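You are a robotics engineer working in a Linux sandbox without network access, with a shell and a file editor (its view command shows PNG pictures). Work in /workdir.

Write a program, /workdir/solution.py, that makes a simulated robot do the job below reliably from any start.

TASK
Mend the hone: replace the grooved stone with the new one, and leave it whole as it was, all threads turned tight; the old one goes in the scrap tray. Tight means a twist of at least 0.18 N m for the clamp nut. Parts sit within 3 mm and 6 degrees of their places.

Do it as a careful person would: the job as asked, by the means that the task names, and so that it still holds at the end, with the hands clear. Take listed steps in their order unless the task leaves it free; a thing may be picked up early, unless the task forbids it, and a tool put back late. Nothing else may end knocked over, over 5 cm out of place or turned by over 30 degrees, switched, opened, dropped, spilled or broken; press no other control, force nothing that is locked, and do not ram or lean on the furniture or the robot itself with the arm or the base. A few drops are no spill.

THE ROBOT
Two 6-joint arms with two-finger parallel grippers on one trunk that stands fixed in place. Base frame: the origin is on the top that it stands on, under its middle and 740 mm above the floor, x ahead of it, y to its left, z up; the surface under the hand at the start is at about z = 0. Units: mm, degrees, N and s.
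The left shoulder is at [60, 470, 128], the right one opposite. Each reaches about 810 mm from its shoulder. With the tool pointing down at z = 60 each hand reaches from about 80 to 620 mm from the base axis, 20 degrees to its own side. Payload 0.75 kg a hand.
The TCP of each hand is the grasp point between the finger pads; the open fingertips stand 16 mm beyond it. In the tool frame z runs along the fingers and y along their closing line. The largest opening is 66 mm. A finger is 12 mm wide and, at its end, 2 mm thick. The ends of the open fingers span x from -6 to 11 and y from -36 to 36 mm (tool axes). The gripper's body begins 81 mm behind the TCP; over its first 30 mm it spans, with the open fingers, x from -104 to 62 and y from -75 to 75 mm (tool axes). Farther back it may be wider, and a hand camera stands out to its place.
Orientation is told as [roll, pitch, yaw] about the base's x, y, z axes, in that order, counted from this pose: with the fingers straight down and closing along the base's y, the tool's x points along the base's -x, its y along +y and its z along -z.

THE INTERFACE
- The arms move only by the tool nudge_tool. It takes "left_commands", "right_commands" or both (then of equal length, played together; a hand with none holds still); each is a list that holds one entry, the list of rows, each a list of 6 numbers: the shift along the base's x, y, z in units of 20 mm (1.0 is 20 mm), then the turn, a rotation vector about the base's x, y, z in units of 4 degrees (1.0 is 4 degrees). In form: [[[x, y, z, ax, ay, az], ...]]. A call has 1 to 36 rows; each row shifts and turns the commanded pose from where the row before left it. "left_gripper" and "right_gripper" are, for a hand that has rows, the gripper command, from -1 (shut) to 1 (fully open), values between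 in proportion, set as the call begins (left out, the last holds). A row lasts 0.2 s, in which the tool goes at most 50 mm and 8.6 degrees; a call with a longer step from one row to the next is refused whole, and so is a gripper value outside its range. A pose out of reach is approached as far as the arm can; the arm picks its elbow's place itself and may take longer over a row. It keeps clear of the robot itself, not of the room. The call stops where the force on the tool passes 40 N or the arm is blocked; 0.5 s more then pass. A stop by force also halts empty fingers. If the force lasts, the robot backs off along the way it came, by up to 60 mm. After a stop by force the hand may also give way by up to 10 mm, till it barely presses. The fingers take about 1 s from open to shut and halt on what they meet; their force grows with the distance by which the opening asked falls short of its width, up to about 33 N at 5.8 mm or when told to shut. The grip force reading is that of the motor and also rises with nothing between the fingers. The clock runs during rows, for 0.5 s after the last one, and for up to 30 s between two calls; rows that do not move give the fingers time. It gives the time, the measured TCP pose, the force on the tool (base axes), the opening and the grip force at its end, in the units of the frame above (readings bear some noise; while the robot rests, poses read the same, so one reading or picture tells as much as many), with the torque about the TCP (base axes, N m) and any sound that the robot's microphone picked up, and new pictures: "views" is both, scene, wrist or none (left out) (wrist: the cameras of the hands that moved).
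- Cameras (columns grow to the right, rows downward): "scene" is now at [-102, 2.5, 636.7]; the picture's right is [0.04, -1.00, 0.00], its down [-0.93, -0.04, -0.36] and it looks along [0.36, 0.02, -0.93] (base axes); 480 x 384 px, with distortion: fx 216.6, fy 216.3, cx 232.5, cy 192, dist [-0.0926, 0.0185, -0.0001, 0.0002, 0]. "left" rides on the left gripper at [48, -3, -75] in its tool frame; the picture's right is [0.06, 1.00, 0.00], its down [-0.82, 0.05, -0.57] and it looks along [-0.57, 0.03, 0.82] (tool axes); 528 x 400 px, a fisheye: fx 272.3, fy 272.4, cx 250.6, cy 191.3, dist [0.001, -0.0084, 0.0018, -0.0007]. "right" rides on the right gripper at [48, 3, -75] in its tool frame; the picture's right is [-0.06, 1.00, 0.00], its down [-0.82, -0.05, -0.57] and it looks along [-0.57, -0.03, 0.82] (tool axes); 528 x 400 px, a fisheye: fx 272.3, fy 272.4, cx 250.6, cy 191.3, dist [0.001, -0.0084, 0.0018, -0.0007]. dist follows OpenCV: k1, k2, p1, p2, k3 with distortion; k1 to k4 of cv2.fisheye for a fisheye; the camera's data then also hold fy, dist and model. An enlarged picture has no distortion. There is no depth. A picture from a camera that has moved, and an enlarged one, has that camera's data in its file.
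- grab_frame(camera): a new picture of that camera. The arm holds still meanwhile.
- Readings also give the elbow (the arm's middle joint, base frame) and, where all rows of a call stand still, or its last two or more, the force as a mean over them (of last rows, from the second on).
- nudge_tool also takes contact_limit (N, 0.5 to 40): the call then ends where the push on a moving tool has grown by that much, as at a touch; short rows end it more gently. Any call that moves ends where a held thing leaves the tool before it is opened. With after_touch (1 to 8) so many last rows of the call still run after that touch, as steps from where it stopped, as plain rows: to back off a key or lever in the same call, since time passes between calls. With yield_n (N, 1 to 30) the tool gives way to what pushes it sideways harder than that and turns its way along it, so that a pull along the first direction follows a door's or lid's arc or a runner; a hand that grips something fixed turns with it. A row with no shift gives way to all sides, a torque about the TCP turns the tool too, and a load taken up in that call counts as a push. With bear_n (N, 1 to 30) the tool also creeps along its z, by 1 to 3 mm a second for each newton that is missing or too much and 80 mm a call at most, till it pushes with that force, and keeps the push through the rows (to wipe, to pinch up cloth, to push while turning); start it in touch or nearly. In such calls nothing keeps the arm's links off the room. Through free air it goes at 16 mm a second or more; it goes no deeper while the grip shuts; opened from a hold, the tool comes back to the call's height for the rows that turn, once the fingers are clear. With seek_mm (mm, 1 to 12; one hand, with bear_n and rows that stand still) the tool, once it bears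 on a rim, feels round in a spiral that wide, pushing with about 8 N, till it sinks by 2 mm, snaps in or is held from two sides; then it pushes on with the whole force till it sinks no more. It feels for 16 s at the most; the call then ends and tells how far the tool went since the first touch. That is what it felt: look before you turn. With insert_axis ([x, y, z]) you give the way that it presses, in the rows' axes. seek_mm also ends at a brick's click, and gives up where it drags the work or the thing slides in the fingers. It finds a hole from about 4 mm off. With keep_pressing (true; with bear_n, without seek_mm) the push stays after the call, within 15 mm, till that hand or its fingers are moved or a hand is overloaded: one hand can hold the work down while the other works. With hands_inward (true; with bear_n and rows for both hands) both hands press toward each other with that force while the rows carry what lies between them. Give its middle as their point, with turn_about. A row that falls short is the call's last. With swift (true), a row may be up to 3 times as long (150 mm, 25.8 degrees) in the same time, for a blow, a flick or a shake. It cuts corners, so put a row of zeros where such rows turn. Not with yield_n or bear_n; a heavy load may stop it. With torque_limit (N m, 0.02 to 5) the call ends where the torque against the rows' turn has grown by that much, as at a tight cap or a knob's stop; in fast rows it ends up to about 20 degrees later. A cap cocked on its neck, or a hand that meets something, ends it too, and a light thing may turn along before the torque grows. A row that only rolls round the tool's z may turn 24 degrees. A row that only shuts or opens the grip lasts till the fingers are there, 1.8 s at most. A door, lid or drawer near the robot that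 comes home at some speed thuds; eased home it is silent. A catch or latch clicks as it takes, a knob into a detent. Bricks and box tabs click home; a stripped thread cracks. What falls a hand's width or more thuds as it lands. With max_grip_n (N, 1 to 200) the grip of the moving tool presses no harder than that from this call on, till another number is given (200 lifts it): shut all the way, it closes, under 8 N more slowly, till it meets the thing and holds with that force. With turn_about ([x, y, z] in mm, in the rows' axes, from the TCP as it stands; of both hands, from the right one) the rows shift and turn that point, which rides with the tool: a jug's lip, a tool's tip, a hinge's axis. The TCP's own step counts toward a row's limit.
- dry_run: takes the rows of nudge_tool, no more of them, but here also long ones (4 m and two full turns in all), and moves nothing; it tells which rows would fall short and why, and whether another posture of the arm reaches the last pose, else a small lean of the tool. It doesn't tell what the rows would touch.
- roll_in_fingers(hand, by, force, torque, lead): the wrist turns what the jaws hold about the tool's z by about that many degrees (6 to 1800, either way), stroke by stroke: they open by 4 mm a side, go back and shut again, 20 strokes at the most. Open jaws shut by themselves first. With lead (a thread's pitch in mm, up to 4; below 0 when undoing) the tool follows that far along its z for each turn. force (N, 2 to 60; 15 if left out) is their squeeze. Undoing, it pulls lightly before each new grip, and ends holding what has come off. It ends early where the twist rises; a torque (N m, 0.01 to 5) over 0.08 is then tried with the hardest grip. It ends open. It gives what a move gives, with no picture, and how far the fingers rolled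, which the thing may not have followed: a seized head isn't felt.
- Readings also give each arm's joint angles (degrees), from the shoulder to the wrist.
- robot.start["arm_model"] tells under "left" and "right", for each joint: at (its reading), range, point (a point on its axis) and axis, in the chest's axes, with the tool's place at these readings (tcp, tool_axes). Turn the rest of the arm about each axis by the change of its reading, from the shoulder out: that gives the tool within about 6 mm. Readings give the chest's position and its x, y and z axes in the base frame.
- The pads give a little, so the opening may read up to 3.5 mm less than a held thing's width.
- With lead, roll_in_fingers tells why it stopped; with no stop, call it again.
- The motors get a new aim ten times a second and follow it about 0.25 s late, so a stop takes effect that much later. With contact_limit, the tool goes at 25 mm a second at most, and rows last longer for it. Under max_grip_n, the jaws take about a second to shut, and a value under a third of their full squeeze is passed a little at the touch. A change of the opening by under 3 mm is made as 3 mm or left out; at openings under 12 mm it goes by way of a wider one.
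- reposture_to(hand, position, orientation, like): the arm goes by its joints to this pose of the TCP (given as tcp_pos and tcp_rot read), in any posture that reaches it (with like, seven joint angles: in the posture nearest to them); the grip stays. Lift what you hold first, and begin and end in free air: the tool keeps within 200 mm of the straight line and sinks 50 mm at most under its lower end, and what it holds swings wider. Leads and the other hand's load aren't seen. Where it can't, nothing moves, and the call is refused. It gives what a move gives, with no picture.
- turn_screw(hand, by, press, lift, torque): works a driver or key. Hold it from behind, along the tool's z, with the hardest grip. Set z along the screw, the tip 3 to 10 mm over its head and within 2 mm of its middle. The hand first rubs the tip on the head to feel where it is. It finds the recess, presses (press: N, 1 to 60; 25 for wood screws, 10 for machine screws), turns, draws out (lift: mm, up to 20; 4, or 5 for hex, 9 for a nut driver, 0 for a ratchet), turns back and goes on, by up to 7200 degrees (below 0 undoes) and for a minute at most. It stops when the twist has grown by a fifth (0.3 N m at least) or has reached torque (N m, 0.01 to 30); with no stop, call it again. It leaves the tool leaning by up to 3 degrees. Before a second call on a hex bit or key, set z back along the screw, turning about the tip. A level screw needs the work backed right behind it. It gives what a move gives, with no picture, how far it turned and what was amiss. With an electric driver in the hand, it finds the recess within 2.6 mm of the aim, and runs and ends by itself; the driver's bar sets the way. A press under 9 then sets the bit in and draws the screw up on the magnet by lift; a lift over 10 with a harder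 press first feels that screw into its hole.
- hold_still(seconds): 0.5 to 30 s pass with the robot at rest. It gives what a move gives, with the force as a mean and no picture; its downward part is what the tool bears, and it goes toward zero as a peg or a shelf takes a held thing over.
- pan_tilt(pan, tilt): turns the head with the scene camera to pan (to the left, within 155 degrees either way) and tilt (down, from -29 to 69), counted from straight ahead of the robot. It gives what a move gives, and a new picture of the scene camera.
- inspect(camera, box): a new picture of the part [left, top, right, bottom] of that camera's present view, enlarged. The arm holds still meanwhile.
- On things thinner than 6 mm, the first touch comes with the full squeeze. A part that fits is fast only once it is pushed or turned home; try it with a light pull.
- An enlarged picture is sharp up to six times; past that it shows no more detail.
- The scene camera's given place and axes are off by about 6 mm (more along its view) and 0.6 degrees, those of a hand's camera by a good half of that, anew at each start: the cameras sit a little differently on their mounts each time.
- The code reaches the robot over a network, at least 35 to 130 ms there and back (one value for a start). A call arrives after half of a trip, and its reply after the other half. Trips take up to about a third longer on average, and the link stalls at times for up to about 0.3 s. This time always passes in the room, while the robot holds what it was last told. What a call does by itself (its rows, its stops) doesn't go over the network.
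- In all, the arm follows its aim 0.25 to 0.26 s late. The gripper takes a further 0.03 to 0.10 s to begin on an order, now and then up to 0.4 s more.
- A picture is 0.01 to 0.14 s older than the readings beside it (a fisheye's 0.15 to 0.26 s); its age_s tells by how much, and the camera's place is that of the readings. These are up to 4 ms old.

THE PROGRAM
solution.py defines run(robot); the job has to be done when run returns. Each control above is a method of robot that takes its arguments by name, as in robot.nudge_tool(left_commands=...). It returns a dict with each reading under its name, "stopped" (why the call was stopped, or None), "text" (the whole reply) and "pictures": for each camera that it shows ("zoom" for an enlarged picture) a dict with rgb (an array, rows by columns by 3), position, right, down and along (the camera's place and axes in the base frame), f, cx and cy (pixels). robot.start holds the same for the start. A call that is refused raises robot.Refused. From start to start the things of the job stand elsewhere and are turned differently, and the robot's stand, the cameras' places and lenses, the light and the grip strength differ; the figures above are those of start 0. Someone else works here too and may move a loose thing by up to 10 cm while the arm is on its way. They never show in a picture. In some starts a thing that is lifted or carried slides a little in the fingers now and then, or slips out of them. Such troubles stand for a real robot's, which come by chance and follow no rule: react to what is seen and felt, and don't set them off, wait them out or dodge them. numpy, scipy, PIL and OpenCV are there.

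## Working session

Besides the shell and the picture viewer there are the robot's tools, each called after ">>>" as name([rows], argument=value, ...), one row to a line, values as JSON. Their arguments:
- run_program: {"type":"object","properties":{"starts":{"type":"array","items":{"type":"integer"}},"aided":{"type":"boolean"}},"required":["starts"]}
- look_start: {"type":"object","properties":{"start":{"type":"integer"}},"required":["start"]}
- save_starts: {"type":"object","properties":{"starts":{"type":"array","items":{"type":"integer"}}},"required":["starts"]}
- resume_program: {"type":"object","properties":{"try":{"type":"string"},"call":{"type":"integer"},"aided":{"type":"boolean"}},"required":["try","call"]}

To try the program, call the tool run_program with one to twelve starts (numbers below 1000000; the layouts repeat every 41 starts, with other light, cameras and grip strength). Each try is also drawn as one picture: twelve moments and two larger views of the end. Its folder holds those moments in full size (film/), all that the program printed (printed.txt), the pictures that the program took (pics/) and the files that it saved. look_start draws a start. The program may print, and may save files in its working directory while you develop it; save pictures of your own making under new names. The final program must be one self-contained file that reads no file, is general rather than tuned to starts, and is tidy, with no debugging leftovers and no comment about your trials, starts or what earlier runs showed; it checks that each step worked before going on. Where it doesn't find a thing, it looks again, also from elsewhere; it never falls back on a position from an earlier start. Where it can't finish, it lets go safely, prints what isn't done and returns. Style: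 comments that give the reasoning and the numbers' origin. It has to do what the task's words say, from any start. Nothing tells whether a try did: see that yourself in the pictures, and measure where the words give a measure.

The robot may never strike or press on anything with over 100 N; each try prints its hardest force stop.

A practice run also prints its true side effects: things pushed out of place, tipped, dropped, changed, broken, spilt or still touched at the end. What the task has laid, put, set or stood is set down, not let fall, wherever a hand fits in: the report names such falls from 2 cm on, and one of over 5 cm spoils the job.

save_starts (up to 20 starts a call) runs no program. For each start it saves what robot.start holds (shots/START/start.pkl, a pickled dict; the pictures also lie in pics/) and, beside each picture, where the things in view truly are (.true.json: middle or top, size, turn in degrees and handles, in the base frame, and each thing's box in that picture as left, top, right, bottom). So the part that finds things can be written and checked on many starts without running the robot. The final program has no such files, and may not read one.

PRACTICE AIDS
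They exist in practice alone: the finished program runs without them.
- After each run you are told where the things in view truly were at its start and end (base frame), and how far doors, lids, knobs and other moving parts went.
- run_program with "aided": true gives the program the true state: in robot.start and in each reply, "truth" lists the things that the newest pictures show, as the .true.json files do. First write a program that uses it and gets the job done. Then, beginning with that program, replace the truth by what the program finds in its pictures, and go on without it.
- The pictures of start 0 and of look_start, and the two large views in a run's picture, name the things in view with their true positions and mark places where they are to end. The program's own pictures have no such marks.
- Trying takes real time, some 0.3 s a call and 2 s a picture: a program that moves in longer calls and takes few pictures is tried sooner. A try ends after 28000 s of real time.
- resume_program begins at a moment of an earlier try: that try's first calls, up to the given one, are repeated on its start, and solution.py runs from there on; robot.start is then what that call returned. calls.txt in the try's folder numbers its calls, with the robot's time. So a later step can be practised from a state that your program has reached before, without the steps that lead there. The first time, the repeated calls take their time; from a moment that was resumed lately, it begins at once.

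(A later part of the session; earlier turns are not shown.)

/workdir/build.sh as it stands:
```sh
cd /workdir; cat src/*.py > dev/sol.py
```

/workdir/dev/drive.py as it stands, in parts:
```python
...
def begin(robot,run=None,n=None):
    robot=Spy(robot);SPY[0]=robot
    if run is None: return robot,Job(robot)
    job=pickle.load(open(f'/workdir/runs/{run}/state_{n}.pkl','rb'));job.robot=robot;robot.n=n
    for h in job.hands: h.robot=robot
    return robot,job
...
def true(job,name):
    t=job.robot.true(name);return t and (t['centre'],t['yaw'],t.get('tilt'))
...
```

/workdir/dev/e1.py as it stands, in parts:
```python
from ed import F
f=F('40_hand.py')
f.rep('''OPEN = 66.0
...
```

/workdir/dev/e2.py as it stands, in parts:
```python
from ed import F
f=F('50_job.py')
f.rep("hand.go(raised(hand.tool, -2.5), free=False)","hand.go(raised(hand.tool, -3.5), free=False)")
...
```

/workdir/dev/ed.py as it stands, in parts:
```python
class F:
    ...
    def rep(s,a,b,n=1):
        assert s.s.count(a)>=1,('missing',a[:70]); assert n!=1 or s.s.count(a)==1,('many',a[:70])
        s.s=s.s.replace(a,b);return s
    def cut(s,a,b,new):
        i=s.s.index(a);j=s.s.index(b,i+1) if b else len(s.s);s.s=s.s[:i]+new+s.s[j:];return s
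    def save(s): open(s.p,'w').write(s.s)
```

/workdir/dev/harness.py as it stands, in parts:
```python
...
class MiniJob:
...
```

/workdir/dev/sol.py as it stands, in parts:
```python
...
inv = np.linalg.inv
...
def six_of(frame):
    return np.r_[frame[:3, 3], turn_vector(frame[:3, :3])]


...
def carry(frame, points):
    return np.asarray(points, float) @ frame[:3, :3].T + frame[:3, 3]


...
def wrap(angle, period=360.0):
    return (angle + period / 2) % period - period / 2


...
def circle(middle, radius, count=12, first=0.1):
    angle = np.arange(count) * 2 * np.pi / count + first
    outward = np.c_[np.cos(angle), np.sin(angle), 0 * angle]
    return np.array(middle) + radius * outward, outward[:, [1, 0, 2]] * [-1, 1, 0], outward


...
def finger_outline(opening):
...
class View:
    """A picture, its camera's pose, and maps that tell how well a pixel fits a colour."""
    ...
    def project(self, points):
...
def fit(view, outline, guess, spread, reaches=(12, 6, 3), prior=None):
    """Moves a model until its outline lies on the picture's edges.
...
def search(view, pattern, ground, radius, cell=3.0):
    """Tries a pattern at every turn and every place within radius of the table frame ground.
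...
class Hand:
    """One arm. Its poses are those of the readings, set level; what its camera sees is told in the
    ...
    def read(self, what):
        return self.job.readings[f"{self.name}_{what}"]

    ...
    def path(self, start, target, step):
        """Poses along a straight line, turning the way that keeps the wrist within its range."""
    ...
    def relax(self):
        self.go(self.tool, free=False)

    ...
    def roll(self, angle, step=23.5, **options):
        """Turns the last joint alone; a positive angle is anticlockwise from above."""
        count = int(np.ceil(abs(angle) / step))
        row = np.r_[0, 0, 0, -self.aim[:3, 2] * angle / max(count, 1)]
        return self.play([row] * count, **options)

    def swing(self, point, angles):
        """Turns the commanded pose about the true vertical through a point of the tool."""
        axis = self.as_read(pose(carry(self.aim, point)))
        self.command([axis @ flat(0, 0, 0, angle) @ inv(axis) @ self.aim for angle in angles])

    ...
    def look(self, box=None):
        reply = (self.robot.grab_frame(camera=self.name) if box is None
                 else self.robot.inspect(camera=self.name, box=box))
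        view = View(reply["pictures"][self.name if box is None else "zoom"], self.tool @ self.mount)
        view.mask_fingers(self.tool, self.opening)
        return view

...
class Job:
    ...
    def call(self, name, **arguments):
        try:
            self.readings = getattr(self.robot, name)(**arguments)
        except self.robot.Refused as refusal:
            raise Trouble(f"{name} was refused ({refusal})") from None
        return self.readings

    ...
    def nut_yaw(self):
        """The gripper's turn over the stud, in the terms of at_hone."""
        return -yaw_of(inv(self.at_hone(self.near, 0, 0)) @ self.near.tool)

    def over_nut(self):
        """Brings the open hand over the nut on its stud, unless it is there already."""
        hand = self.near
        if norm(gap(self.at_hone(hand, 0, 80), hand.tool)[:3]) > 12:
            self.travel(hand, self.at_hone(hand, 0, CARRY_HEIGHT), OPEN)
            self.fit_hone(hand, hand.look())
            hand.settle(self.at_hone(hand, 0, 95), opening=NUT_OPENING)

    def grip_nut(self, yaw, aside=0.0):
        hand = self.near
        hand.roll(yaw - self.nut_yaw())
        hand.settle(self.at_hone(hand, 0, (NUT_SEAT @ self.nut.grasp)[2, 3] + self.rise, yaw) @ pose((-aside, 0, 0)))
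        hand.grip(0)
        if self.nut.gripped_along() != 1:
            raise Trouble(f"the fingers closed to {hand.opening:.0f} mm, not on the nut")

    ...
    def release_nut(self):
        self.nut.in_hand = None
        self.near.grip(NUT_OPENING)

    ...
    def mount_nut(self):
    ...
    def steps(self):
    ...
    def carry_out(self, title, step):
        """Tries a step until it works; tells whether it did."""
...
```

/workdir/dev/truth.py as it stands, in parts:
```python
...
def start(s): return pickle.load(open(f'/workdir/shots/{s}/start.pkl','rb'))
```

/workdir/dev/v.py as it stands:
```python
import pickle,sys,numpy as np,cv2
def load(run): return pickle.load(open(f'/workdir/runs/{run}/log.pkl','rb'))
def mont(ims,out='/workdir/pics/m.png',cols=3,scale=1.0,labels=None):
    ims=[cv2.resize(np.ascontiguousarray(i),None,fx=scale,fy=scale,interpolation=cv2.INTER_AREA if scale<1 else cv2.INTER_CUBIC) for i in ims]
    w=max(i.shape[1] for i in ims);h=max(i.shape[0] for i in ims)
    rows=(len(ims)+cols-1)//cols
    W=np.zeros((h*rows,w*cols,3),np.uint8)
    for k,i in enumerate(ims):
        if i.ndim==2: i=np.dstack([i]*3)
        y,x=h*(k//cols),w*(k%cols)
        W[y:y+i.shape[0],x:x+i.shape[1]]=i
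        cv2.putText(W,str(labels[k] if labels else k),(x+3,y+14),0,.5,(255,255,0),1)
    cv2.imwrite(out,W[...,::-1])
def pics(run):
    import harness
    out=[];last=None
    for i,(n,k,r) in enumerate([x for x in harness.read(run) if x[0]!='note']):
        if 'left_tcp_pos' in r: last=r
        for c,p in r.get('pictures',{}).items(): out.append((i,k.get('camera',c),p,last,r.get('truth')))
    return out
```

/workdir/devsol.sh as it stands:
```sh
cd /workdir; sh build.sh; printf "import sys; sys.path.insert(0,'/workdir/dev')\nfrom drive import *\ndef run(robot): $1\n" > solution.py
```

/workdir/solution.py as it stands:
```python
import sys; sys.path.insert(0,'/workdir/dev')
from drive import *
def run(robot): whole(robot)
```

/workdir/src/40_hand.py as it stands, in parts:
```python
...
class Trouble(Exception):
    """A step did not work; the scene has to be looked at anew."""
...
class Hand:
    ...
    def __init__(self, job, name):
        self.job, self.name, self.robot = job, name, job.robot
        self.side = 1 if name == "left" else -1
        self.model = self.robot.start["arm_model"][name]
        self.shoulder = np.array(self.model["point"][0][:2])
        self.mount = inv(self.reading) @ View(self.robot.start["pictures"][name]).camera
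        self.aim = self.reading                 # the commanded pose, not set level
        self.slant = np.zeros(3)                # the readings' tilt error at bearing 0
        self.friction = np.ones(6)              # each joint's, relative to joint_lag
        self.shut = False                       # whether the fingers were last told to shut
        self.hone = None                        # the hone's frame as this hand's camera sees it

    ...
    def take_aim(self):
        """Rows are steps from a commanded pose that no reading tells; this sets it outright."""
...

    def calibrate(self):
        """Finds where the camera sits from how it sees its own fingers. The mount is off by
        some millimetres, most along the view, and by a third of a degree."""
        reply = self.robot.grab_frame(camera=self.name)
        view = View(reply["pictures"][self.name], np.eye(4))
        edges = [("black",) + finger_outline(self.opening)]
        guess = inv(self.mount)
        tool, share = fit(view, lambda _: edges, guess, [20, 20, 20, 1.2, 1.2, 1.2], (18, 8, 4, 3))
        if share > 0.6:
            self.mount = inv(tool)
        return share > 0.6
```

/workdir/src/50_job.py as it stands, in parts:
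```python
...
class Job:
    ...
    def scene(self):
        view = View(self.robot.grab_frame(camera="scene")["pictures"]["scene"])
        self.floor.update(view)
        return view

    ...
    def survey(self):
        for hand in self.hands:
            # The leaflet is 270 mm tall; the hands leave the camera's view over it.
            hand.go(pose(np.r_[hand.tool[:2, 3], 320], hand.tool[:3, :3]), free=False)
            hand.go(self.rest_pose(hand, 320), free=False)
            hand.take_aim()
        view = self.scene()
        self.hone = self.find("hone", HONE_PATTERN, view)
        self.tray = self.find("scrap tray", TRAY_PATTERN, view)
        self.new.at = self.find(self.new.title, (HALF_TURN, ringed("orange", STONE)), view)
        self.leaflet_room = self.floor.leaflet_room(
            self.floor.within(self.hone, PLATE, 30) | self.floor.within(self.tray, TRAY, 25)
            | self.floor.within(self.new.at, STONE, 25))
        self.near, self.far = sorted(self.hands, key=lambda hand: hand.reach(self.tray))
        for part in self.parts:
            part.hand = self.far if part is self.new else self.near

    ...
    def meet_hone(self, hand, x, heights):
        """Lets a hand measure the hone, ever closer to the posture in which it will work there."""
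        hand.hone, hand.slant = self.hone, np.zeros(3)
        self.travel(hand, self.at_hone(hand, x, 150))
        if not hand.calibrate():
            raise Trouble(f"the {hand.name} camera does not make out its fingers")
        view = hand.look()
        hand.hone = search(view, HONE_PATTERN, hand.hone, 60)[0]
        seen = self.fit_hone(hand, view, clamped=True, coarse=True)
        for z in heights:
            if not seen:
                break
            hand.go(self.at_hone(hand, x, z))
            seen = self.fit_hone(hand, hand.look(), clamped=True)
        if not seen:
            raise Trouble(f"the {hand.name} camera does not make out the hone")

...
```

```bash
cd /workdir/dev; for r in ../runs/046_start*; do echo -n "$(basename $r) "; grep -B1 "search red solid" $r/log.txt | grep fit | cut -c1-60 | tr '\n' '|'; echo; done; cat > cal1.py <<'E'
from v import *
from sol import *
import harness
ims=[];lab=[]
for run,ns in (('046_start204',(9,19)),('046_start205',(9,21,31))):
    P=pics(run);start=harness.read(run)[0][2]
    for i,c,p,last,t in P:
        if i in ns:
            class R: pass
            R.start=start;j=harness.MiniJob(R);h=Hand(j,c);j.readings=last
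            view=View(p,np.eye(4));e=[("black",)+finger_outline(h.opening)]
            guess=inv(h.mount);tool,share=fit(view,lambda _:e,guess,[20,20,20,1.2,1.2,1.2],(18,8,4,3))
            im=cv2.resize(p['rgb'],None,fx=1.5,fy=1.5,interpolation=cv2.INTER_CUBIC)
            for T,col in((guess,(255,255,0)),(tool,(255,0,0))):
                for q in view.project(carry(T,e[0][1])): cv2.circle(im,tuple((q*1.5+.25).round().astype(int).tolist()),1,col,-1)
            ims.append(im[150:]);lab.append(f'{run} {i} {share:.2f}')
mont(ims,cols=2,labels=lab)
E
python3 cal1.py
```

```text
046_start200 9     fit 0.87 [-2.5  1.1  5.8  0.1  0.3  0.1]|19     fit 0.87 [ 1.6  2.   1.5 -0.2  0.7 -0.6]|
046_start201 9     fit 0.89 [-5.3  2.3  5.8  0.3  0.1  0.5]|19     fit 0.95 [ 0.9 -2.9 -3.5 -0.3  0.2 -0.1]|
046_start202 9     fit 0.90 [-1.9 -0.9  0.7  0.6  0.4  0.4]|19     fit 0.98 [-6.  -2.6  2.7 -0.2  0.5 -0.5]|
046_start203 9     fit 0.90 [-5.  -0.5 -1.4  0.1  0.5  0.3]|19     fit 0.97 [-2.6  4.   4.4 -0.3  0.2 -0.4]|
046_start204 9     fit 0.74 [-1.6 -0.3  1.2  0.1  0.1  0.9]|19     fit 0.63 [ 2.4 -2.3  7.4  0.  -0.2 -1.2]|
046_start205 21     fit 0.77 [ 0.8 -2.   1.8  0.4  0.1  0.3]|31     fit 0.65 [-3.7 -0.8  3.9  0.1  0.5 -0.4]|
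046_start206 9     fit 0.89 [-2.8 -3.4  4.   0.6  0.2  0.2]|19     fit 0.87 [ 3.8 -0.9 -1.2  0.1  0.2  0.2]|
046_start207 9     fit 0.92 [-2.1  0.3  1.7  0.1  0.2 -0. ]|19     fit 0.97 [-2.3 -4.8  6.9  0.   0.6 -0.3]|
046_start208 9     fit 0.90 [-8.1 -0.4  7.9  0.2  0.2  0.2]|19     fit 0.84 [ 2.4 -3.5  0.9 -0.4  0.1 -0.6]|
046_start209 9     fit 0.95 [ 2.6  1.9  2.4 -0.   0.7 -0.2]|19     fit 0.97 [-2.1  2.9  6.6  0.2  0.5  0.3]|
046_start210 9     fit 0.90 [-1.7 -0.7  1.3 -0.1 -0.   0.5]|19     fit 0.87 [-1.5 -3.9  5.6 -0.2 -0.1 -0.3]|
046_start211 9     fit 0.89 [-6.8  3.3  6.7 -0.1  0.2 -0.3]|19     fit 0.81 [2.6 1.6 0.9 0.1 0.3 0.3]|
```

View /workdir/pics/m.png

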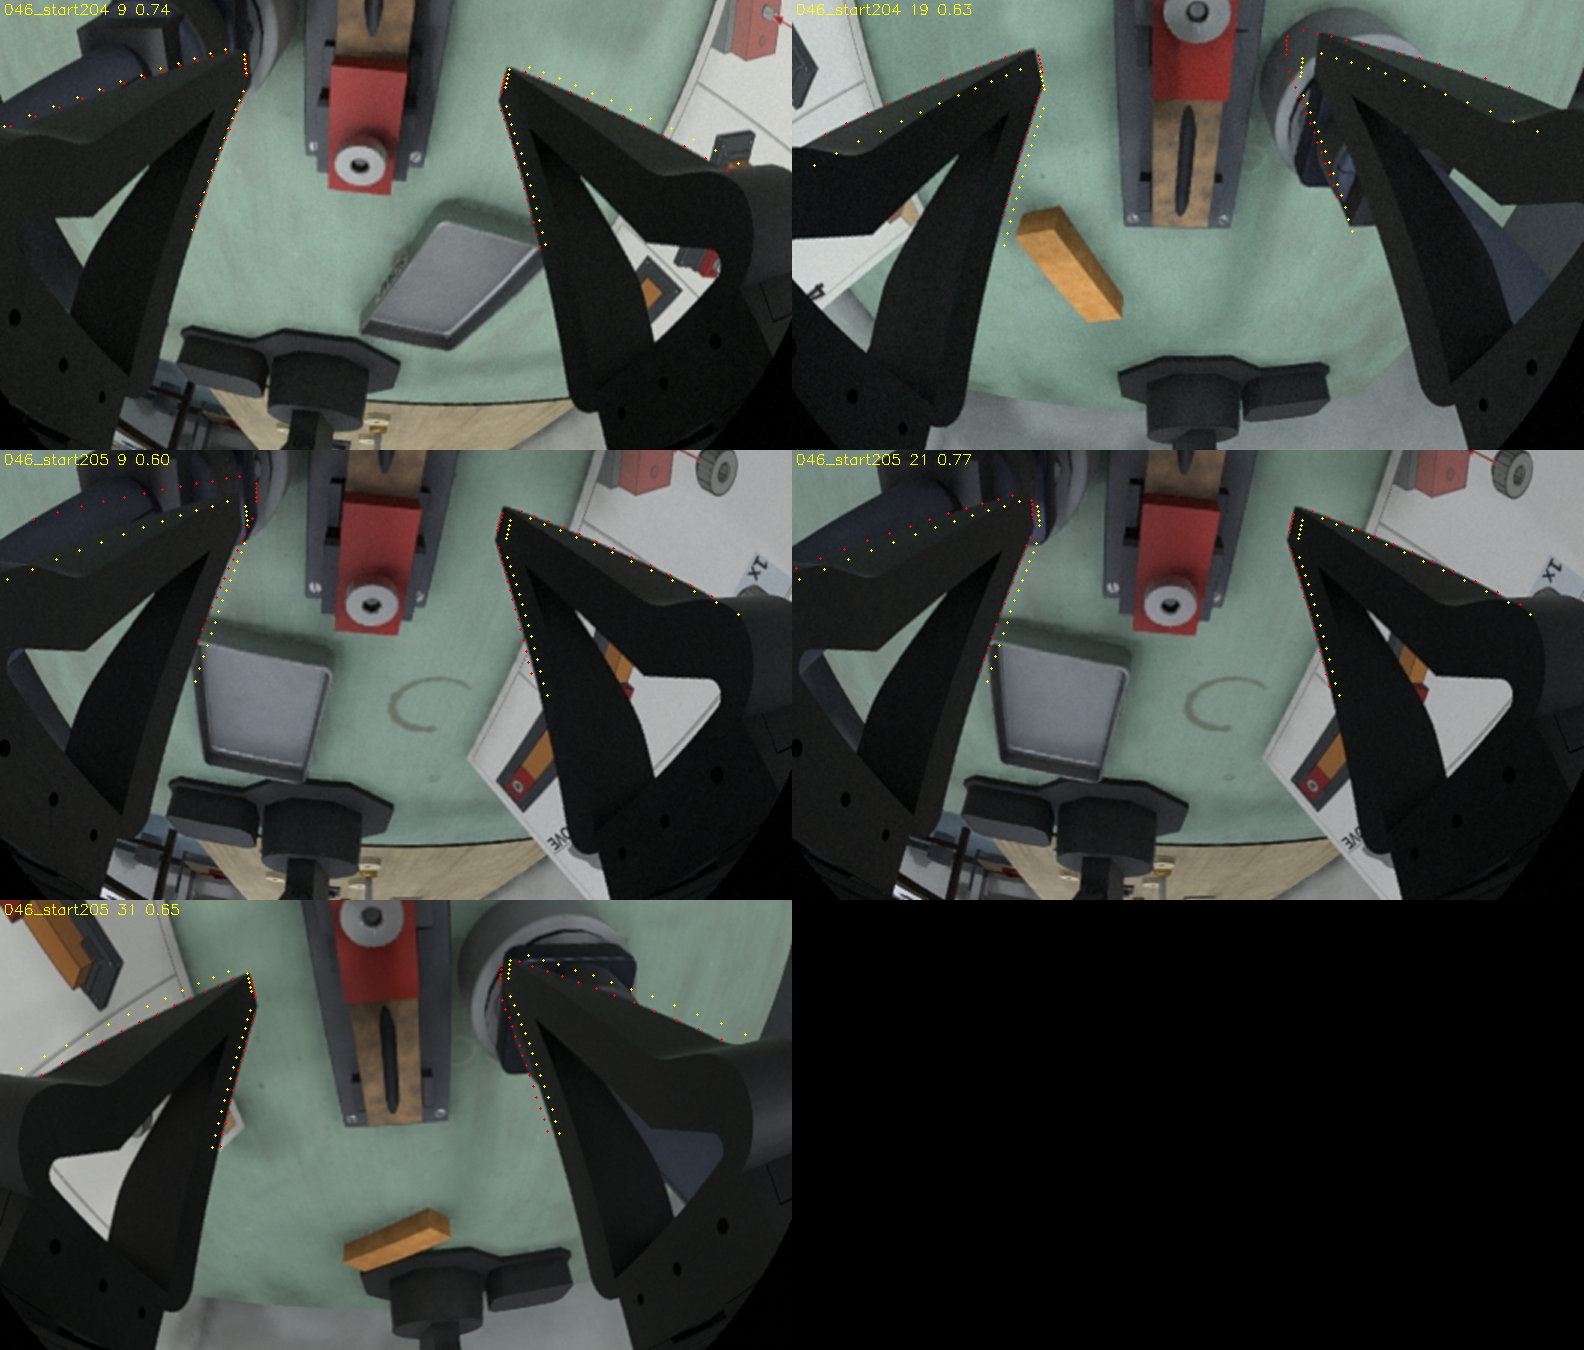

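```bash
cd /workdir/dev; cat > cal2.py <<'E'
from v import *
from sol import *
import harness,glob,os
np.set_printoptions(precision=1,suppress=True,linewidth=200)
ims=[];lab=[]
for run in sorted(glob.glob('../runs/046_start*')):
    run=os.path.basename(run);rec=harness.read(run);start=rec[0][2];P=pics(run)
    for c in ('left','right'):
        mine=[(i,p,last) for i,cc,p,last,t in P if cc==c and p.get('model')=='fisheye' and last[c+'_gripper_width']>65]
        class R: pass
        R.start=start;j=harness.MiniJob(R);h=Hand(j,c);guess=inv(h.mount)
        e=[("black",)+finger_outline(h.opening)];out=[]
        for sel in ([0],[1],[0,1],list(range(min(len(mine),12)))):
            p=dict(mine[1][1],rgb=np.max([mine[k][1]['rgb'] for k in sel],axis=0))
            tool,share=fit(View(p,np.eye(4)),lambda _:e,guess,[20,20,20,1.2,1.2,1.2],(18,8,4,3))
            out.append((share,tool))
            if sel==[0,1] and run[-3:] in('204','205'): ims.append(p['rgb']);lab.append(f'{run} {c}')
        ref=out[-1][1]
        print(run[-3:],c[0],' | '.join(f'{s:.2f} {six_of(inv(ref)@t)[[0,1,2,5]]}' for s,t in out[:3]),'| %.2f'%out[-1][0])
mont(ims,cols=2,labels=lab)
E
python3 cal2.py
```

```text
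200 l 0.92 [-0.  -0.   0.  -0.1] | 0.87 [-0.  0.  0. -0.] | 0.95 [-0.  -0.   0.  -0.1] | 0.97
200 r 0.94 [ 0.1  0.1 -0.2  0. ] | 0.87 [ 0.1  0.  -0.2 -0. ] | 0.95 [ 0.1  0.1 -0.2  0.1] | 0.97
201 l 0.92 [ 0.  0. -0.  0.] | 0.89 [0.  0.1 0.1 0.3] | 0.97 [-0. -0. -0. -0.] | 0.95
201 r 0.97 [ 0.  -0.   0.1 -0.1] | 0.95 [ 0.  -0.1  0.  -0.2] | 0.95 [ 0.  -0.1  0.  -0.1] | 0.76
202 l 0.90 [ 0.  -0.1 -0.  -0.1] | 0.90 [0.  0.1 0.  0.2] | 0.97 [0.  0.  0.  0.1] | 0.97
202 r 0.89 [ 0.1 -0.   0.  -0. ] | 0.98 [ 0.1 -0.  -0.1 -0.1] | 1.00 [ 0.1 -0.  -0.1 -0.1] | 1.00
203 l 0.98 [-0.  -0.   0.  -0.1] | 0.90 [ 0.  0. -0.  0.] | 0.97 [ 0.  -0.   0.  -0.1] | 0.97
203 r 0.94 [ 0.1  0.  -0.1  0. ] | 0.97 [ 0.1  0.  -0.   0. ] | 0.97 [ 0.   0.  -0.   0.1] | 0.95
204 l 0.97 [ 0.  0. -0.  0.] | 0.74 [0.  0.2 0.5 0.3] | 0.97 [ 0. -0. -0. -0.] | 0.97
204 r 0.97 [-0.  0.  0.  0.] | 0.63 [-3.8 -4.  12.2 -1.1] | 0.97 [-0.  0.  0.  0.] | 0.97
205 l 0.97 [ 0. -0. -0. -0.] | 0.60 [0.1 2.  6.3 3.6] | 0.97 [ 0.  0. -0. -0.] | 0.97
205 r 0.84 [ 0.1  0.  -0.1  0. ] | 0.65 [-0.8 -0.9  2.4 -0.2] | 0.97 [ 0.1 -0.  -0.2  0. ] | 0.98
206 l 0.97 [ 0. -0. -0. -0.] | 0.89 [0.  0.1 0.1 0.1] | 0.97 [ 0. -0. -0. -0.] | 0.97
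206 r 0.95 [ 0.  0. -0.  0.] | 0.87 [ 0. -0.  0.  0.] | 0.97 [ 0.  0. -0.  0.] | 0.97
207 l 0.94 [ 0.  0. -0.  0.] | 0.92 [-0.   0.   0.1  0. ] | 0.97 [-0.  0. -0.  0.] | 0.97
207 r 0.92 [ 0.  -0.  -0.1 -0. ] | 0.97 [ 0.1 -0.  -0.1  0. ] | 0.98 [ 0.1  0.  -0.1  0. ] | 0.98
208 l 0.98 [ 0.  -0.  -0.  -0.1] | 0.90 [ 0.1  0.  -0.   0. ] | 0.98 [ 0.  -0.  -0.  -0.1] | 0.98
208 r 0.95 [ 0. -0. -0.  0.] | 0.84 [ 0.  -0.   0.  -0.1] | 0.92 [ 0.  0. -0.  0.] | 0.94
209 l 0.85 [ 0. -0.  0. -0.] | 0.97 [ 0. -0. -0.  0.] | 0.97 [ 0. -0. -0.  0.] | 0.97
209 r 0.69 [-0.  -0.1  0.1 -0.1] | 0.95 [ 0. -0.  0. -0.] | 1.00 [ 0. -0. -0.  0.] | 1.00
210 l 0.95 [-0.  0.  0.  0.] | 0.90 [-0.  0. -0.  0.] | 0.95 [ 0. -0.  0. -0.] | 0.97
210 r 0.92 [ 0.  -0.  -0.2  0. ] | 0.87 [ 0.  -0.  -0.  -0.1] | 0.97 [ 0. -0. -0.  0.] | 0.98
211 l 0.69 [ 0.1 -0.1 -0.  -0. ] | 0.81 [ 0.  -0.  -0.  -0.1] | 0.94 [ 0.1 -0.  -0.1 -0. ] | 0.98
211 r 0.58 [ 0.1  0.1 -0.   0.1] | 0.89 [0.  0.  0.  0.1] | 0.95 [0. 0. 0. 0.] | 0.97
```

View /workdir/pics/m.png

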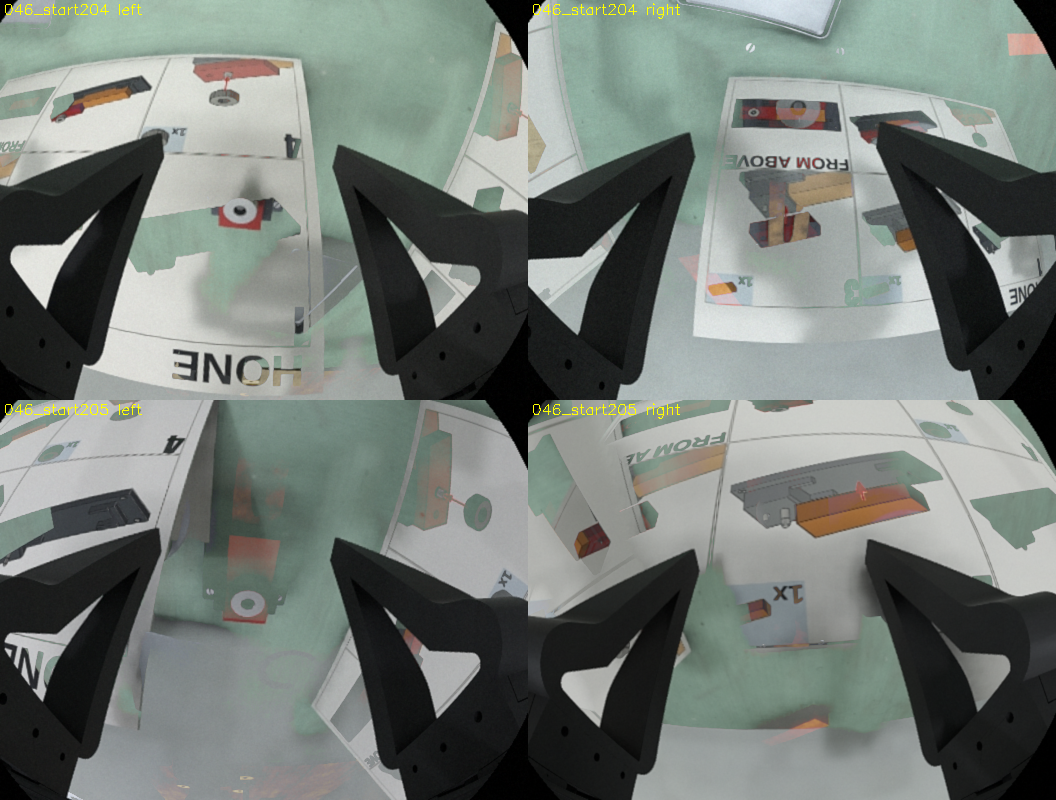

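```bash
cd /workdir/dev; cat > e3.py <<'E'
from ed import F
f=F('40_hand.py')
f.cut('''    def calibrate(self):''',None,'''    def note_fingers(self):
        """The open fingers stand still in the picture while the room moves behind them. So the
        brightest that each pixel has been leaves them alone black."""
        picture = self.robot.grab_frame(camera=self.name)["pictures"][self.name]
        self.fingers = dict(picture, rgb=np.maximum(self.fingers["rgb"], picture["rgb"]))

    def calibrate(self):
        """Finds where the camera sits from how it sees its own fingers. The mount is off by
        some millimetres, most along the view, and by a third of a degree."""
        self.note_fingers()
        edges = [("black",) + finger_outline(self.opening)]
        tool, share = fit(View(self.fingers, np.eye(4)), lambda _: edges, inv(self.mount),
                          [20, 20, 20, 1.2, 1.2, 1.2], (18, 8, 4, 3))
        if share < 0.8:
            raise Trouble(f"the {self.name} camera does not make out its fingers")
        self.mount = inv(tool)

''')
f.rep('''        self.mount = inv(self.reading) @ View(self.robot.start["pictures"][name]).camera
''','''        self.fingers = self.robot.start["pictures"][name]
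        self.mount = inv(self.reading) @ View(self.fingers).camera
''')
f.save()
f=F('50_job.py')
f.rep('''        if not hand.calibrate():
            raise Trouble(f"the {hand.name} camera does not make out its fingers")
''','''        hand.calibrate()
''')
f.rep('''            hand.take_aim()
        view = self.scene()''','''            hand.take_aim()
            hand.note_fingers()
        view = self.scene()''')
f.save()
E
python3 e3.py; cd ../runs; for s in 200 201 202 203 205 206 207 208 209 210 211; do echo -n "$s: "; grep "tighten -\?[0-9]" 046_start$s/log.txt | python3 -c "
import sys,re
o=[]
for l in sys.stdin:
    m=re.search(r'tighten (-?\d+) \[(.*)\] (.*)',l);t=eval('['+m[2]+']');o.append('%s:%.2f'%(m[1],sum(t)/4))
print(' '.join(o),m[3])"; done; for s in 200 201 202 203 206 207 208 209 210 211; do echo -n "$s: "; grep "== state" 046_start$s/log.txt | awk '{printf "%s ",$3}'; grep -c "off nut" 046_start$s/log.txt; done
```

```text
200: 42:0.07 39:0.08 37:0.13 34:0.16 31:0.17 28:0.16 25:0.13 22:0.09 18:0.09 16:0.18 13:0.23 11:0.24 8:0.26 5:0.30 24.5
201: 43:0.14 40:0.19 37:0.13 34:0.07 31:0.14 28:0.18 25:0.21 22:0.25 20:0.27 17:0.31 24.5
202: 43:0.18 41:0.23 38:0.24 35:0.30 24.2
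203: 43:0.18 40:0.20 37:0.13 34:0.12 30:0.07 28:0.15 25:0.23 22:0.29 20:0.33 24.2
205: 13:0.10 10:0.14 7:0.15 4:0.21 1:0.21 -2:0.18 -5:0.15 -8:0.11 -11:0.12 -14:0.20 -16:0.24 -19:0.27 -22:0.34 24.6
206: 43:0.26 41:0.32 24.4
207: 42:0.08 39:0.11 36:0.11 34:0.18 31:0.18 28:0.23 26:0.23 22:0.25 20:0.30 17:0.33 24.4
208: 43:0.19 40:0.19 37:0.13 34:0.13 31:0.07 28:0.17 25:0.23 23:0.27 20:0.29 17:0.34 24.5
209: 42:0.07 39:0.09 37:0.12 34:0.11 31:0.16 28:0.18 25:0.21 22:0.24 20:0.27 17:0.30 14:0.33 24.4
210: 43:0.12 40:0.14 37:0.19 34:0.20 32:0.28 28:0.26 25:0.18 22:0.16 18:0.11 15:0.07 13:0.12 10:0.23 8:0.30 24.3
211: 43:0.15 40:0.17 37:0.23 35:0.26 32:0.30 29:0.30 26:0.28 23:0.23 19:0.20 16:0.14 13:0.09 10:0.08 7:0.18 5:0.32 24.1
200: state state state state state state state state state 1
201: state state state state state state state state state 1
202: state state state state state state state state state 1
203: state state state state state state state state state 1
206: state state state state state state state state state 1
207: state state state state state state state state state 1
208: state state state state state state state state state 1
209: state state state state state state state state state 1
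210: state state state state state state state state state 1
211: state state state state state state state state state 1
```

View /workdir/runs/046_start207/film.png

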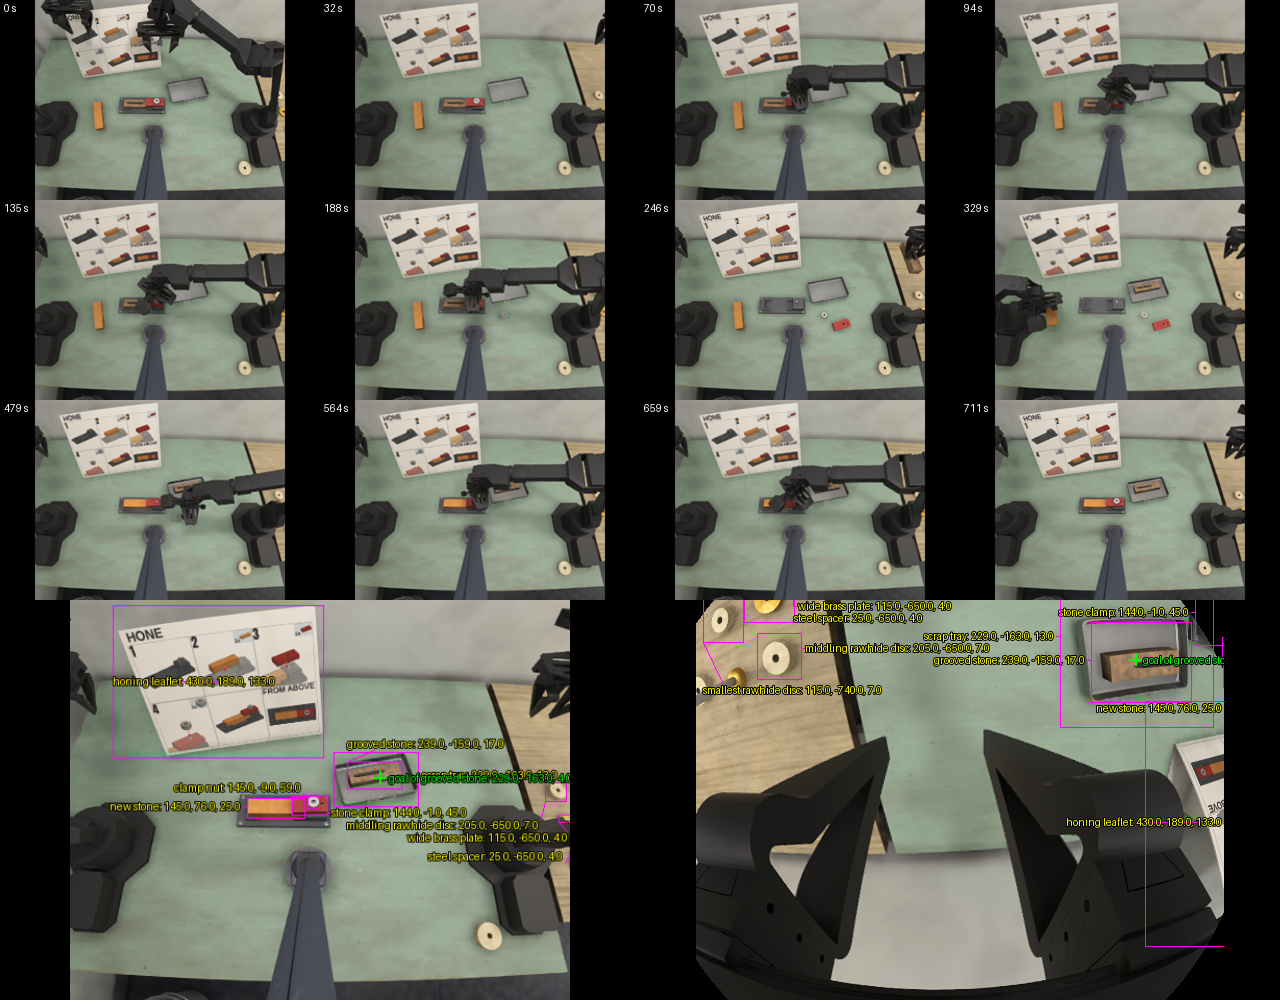

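```bash
cd /workdir/dev; cat >> drive.py <<'E'

def nutyaw(job):
    job.near.look();t=job.robot.true('clamp nut',False);return t and t['yaw']
def probe(job,way,count,tag):
    hand=job.near;job.over_nut();job.grip_nut(0 if way>0 else 45,aside=2.5);out=[];y0=nutyaw(job)
    for _ in range(count):
        hand.swing((2.5,0,0),[3*way]);t=[hand.read('torque')[2]]+[job.call('hold_still',seconds=0.5)[f'{hand.name}_torque'][2] for _ in range(2)]
        y=nutyaw(job);out.append('%.0f:%.2f(%s)'%(job.nut_yaw(),np.mean(t),y is not None and y0 is not None and round(wrap(y-y0))))
        if way<0 and np.mean(t)>0.30: break
    hand.relax();job.release_nut();print(tag,' '.join(out),'after',round(wrap(nutyaw(job)-y0)))
def tighttest(robot):
    robot,job=begin(robot);job.carry_out(*job.steps()[0]);hand=job.near
    probe(job,1,12,'loosen as found')
    job.grip_nut(-45);hand.roll(130);job.release_nut();job.rise=0.5
    job.mount_nut();probe(job,-1,20,'tighten');probe(job,1,12,'loosen again')
E
sh ../devsol.sh 'tighttest(robot)'
```

```text
(no output)
```

>>> run_program(starts=[204,205,211,200], aided=true)

```text
start 204: the program ran to its end; ended at 180 s after 189 calls; force stops 0; side effects: none; picture: runs/047_start204/film.png
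truly, at the start (base frame, mm): new stone middle [180.0, 177.0, 13.0], turned -71.0 degrees; stone clamp middle [95.0, -51.0, 45.0], turned -90.0 degrees; clamp nut middle [95.0, -59.0, 59.0], turned -90.0 degrees; grooved stone middle [95.0, 25.0, 25.0], turned -90.0 degrees; tray top [180.0, -239.0, 4.0], turned -106.0 degrees; honing leaflet middle [407.0, -73.0, 133.0], turned -90.0 degrees; scrap tray middle [180.0, -239.0, 13.0], turned -106.0 degrees
truly, at the end (base frame, mm): new stone middle [180.0, 177.0, 13.0], turned -71.0 degrees; stone clamp middle [95.0, -51.0, 45.0], turned -90.0 degrees; clamp nut middle [95.0, -59.0, 59.0], turned -71.0 degrees; grooved stone middle [95.0, 25.0, 25.0], turned -90.0 degrees; tray top [180.0, -239.0, 4.0], turned -106.0 degrees; scrap tray middle [180.0, -239.0, 13.0], turned -106.0 degrees; honing leaflet middle [407.0, -73.0, 133.0], turned -90.0 degrees
loosen as found 2:-0.08(2) 6:-0.03(6) 8:-0.04(8) 12:-0.01(12) 14:-0.06(14) 18:-0.03(18) 20:-0.06(20) 24:-0.03(24) 26:-0.06(26) 30:-0.01(29) 32:-0.05(32) 35:-0.02(35) after 35
tighten 43:0.09(0) 40:0.17(0) 38:0.22(-2) 34:0.23(-4) 32:0.27(-6) 29:0.30(-8) after -8
loosen again 2:-0.21(0) 5:-0.23(2) 8:-0.18(5) 11:-0.14(8) 14:-0.12(12) 17:-0.09(15) 21:-0.04(18) 23:-0.06(21) 27:-0.03(24) 29:-0.04(27) 33:-0.04(30) 35:-0.03(33) after 33

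start 205: the program ran to its end; ended at 192 s after 199 calls; force stops 0; side effects: none; picture: runs/047_start205/film.png
truly, at the start (base frame, mm): new stone middle [109.0, 317.0, 13.0], turned 39.0 degrees; stone clamp middle [95.0, -51.0, 45.0], turned -90.0 degrees; clamp nut middle [95.0, -59.0, 59.0], turned -90.0 degrees; grooved stone middle [95.0, 25.0, 25.0], turned -90.0 degrees; tray top [12.0, -238.0, 4.0], turned -98.0 degrees; honing leaflet middle [316.0, -89.0, 133.0], turned -90.0 degrees; scrap tray middle [12.0, -238.0, 13.0], turned -98.0 degrees
truly, at the end (base frame, mm): new stone middle [109.0, 317.0, 13.0], turned 39.0 degrees; stone clamp middle [95.0, -51.0, 45.0], turned -90.0 degrees; clamp nut middle [95.0, -59.0, 59.0], turned -71.0 degrees; grooved stone middle [95.0, 25.0, 25.0], turned -90.0 degrees; tray top [12.0, -238.0, 4.0], turned -98.0 degrees; scrap tray middle [12.0, -238.0, 13.0], turned -98.0 degrees; honing leaflet middle [316.0, -89.0, 133.0], turned -90.0 degrees
loosen as found 3:-0.09(3) 5:-0.05(5) 9:-0.02(8) 12:-0.04(12) 15:-0.03(14) 18:-0.04(17) 20:-0.02(20) 23:-0.05(23) 26:-0.04(26) 30:-0.04(30) 33:-0.02(32) 35:-0.03(35) after 35
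tighten 43:0.15(-2) 40:0.18(-4) 38:0.18(-6) 35:0.24(-8) 32:0.28(-10) 29:0.28(-12) 26:0.33(-14) after -14
loosen again 1:-0.26(1) 5:-0.24(3) 8:-0.18(6) 11:-0.15(10) 14:-0.12(13) 17:-0.08(16) 20:-0.07(19) 24:-0.02(22) 27:-0.02(25) 29:-0.01(28) 32:-0.02(31) 36:-0.05(34) after 35

start 211: the program ran to its end; ended at 195 s after 197 calls; force stops 0; side effects: none; picture: runs/047_start211/film.png
truly, at the start (base frame, mm): new stone middle [143.0, -305.0, 13.0], turned 167.0 degrees; stone clamp middle [105.0, 51.0, 45.0], turned 90.0 degrees; clamp nut middle [105.0, 59.0, 59.0], turned 90.0 degrees; grooved stone middle [105.0, -25.0, 25.0], turned 90.0 degrees; tray top [34.0, 236.0, 4.0], turned 53.0 degrees; largest rawhide disc middle [385.0, 430.0, 7.0], turned 101.0 degrees; scrap tray middle [34.0, 236.0, 13.0], turned 53.0 degrees
truly, at the end (base frame, mm): new stone middle [143.0, -305.0, 13.0], turned 167.0 degrees; stone clamp middle [105.0, 51.0, 45.0], turned 90.0 degrees; clamp nut middle [105.0, 59.0, 59.0], turned 109.0 degrees; grooved stone middle [105.0, -25.0, 25.0], turned 90.0 degrees; tray top [34.0, 236.0, 4.0], turned 53.0 degrees; scrap tray middle [34.0, 236.0, 13.0], turned 53.0 degrees; honing leaflet middle [-201.0, -94.0, 133.0], turned 93.0 degrees
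loosen as found 3:-0.09(3) 6:-0.06(5) 9:-0.03(9) 12:-0.04(12) 15:-0.03(14) 18:-0.03(18) 21:-0.02(21) 24:-0.06(24) 27:-0.06(27) 30:-0.04(30) 33:-0.04(33) 36:-0.02(36) after 36
tighten 43:0.10(-2) 40:0.13(-5) 37:0.17(-8) 34:0.21(-11) 31:0.22(-13) 28:0.26(-16) 26:0.30(-18) after -18
loosen again 2:-0.25(1) 5:-0.21(3) 8:-0.18(6) 11:-0.14(10) 14:-0.14(13) 17:-0.09(16) 20:-0.08(19) 24:-0.04(22) 26:-0.04(25) 29:-0.02(28) 33:-0.01(32) 35:-0.06(34) after 34

start 200: the program ran to its end; ended at 184 s after 192 calls; force stops 0; side effects: none; picture: runs/047_start200/film.png
truly, at the start (base frame, mm): new stone middle [245.0, 138.0, 13.0], turned -67.0 degrees; stone clamp middle [145.0, -1.0, 45.0], turned -90.0 degrees; clamp nut middle [145.0, -9.0, 59.0], turned -90.0 degrees; grooved stone middle [145.0, 75.0, 25.0], turned -90.0 degrees; tray top [75.0, -218.0, 4.0], turned -75.0 degrees; honing leaflet middle [460.0, 97.0, 133.0], turned -92.0 degrees; scrap tray middle [75.0, -218.0, 13.0], turned -75.0 degrees
truly, at the end (base frame, mm): new stone middle [245.0, 138.0, 13.0], turned -67.0 degrees; stone clamp middle [145.0, -1.0, 45.0], turned -90.0 degrees; clamp nut middle [145.0, -9.0, 59.0], turned -71.0 degrees; grooved stone middle [145.0, 75.0, 25.0], turned -90.0 degrees; tray top [75.0, -218.0, 4.0], turned -75.0 degrees; scrap tray middle [75.0, -218.0, 13.0], turned -75.0 degrees; honing leaflet middle [460.0, 97.0, 133.0], turned -92.0 degrees
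loosen as found 3:-0.10(2) 6:-0.08(5) 9:-0.01(9) 12:0.00(12) 15:-0.03(15) 18:-0.05(17) 21:-0.02(20) 24:-0.02(24) 27:-0.03(26) 30:-0.03(29) 33:-0.03(33) 36:-0.03(35) after 35
tighten 43:0.09(0) 40:0.17(-1) 37:0.18(-3) 34:0.23(-5) 32:0.27(-7) 29:0.28(-9) 26:0.33(-11) after -11
loosen again 2:-0.27(1) 5:-0.24(3) 8:-0.20(7) 11:-0.16(10) 14:-0.15(13) 18:-0.09(16) 21:-0.09(19) 24:-0.03(23) 27:-0.04(25) 30:-0.02(29) 33:-0.02(32) 36:-0.03(35) after 35
```

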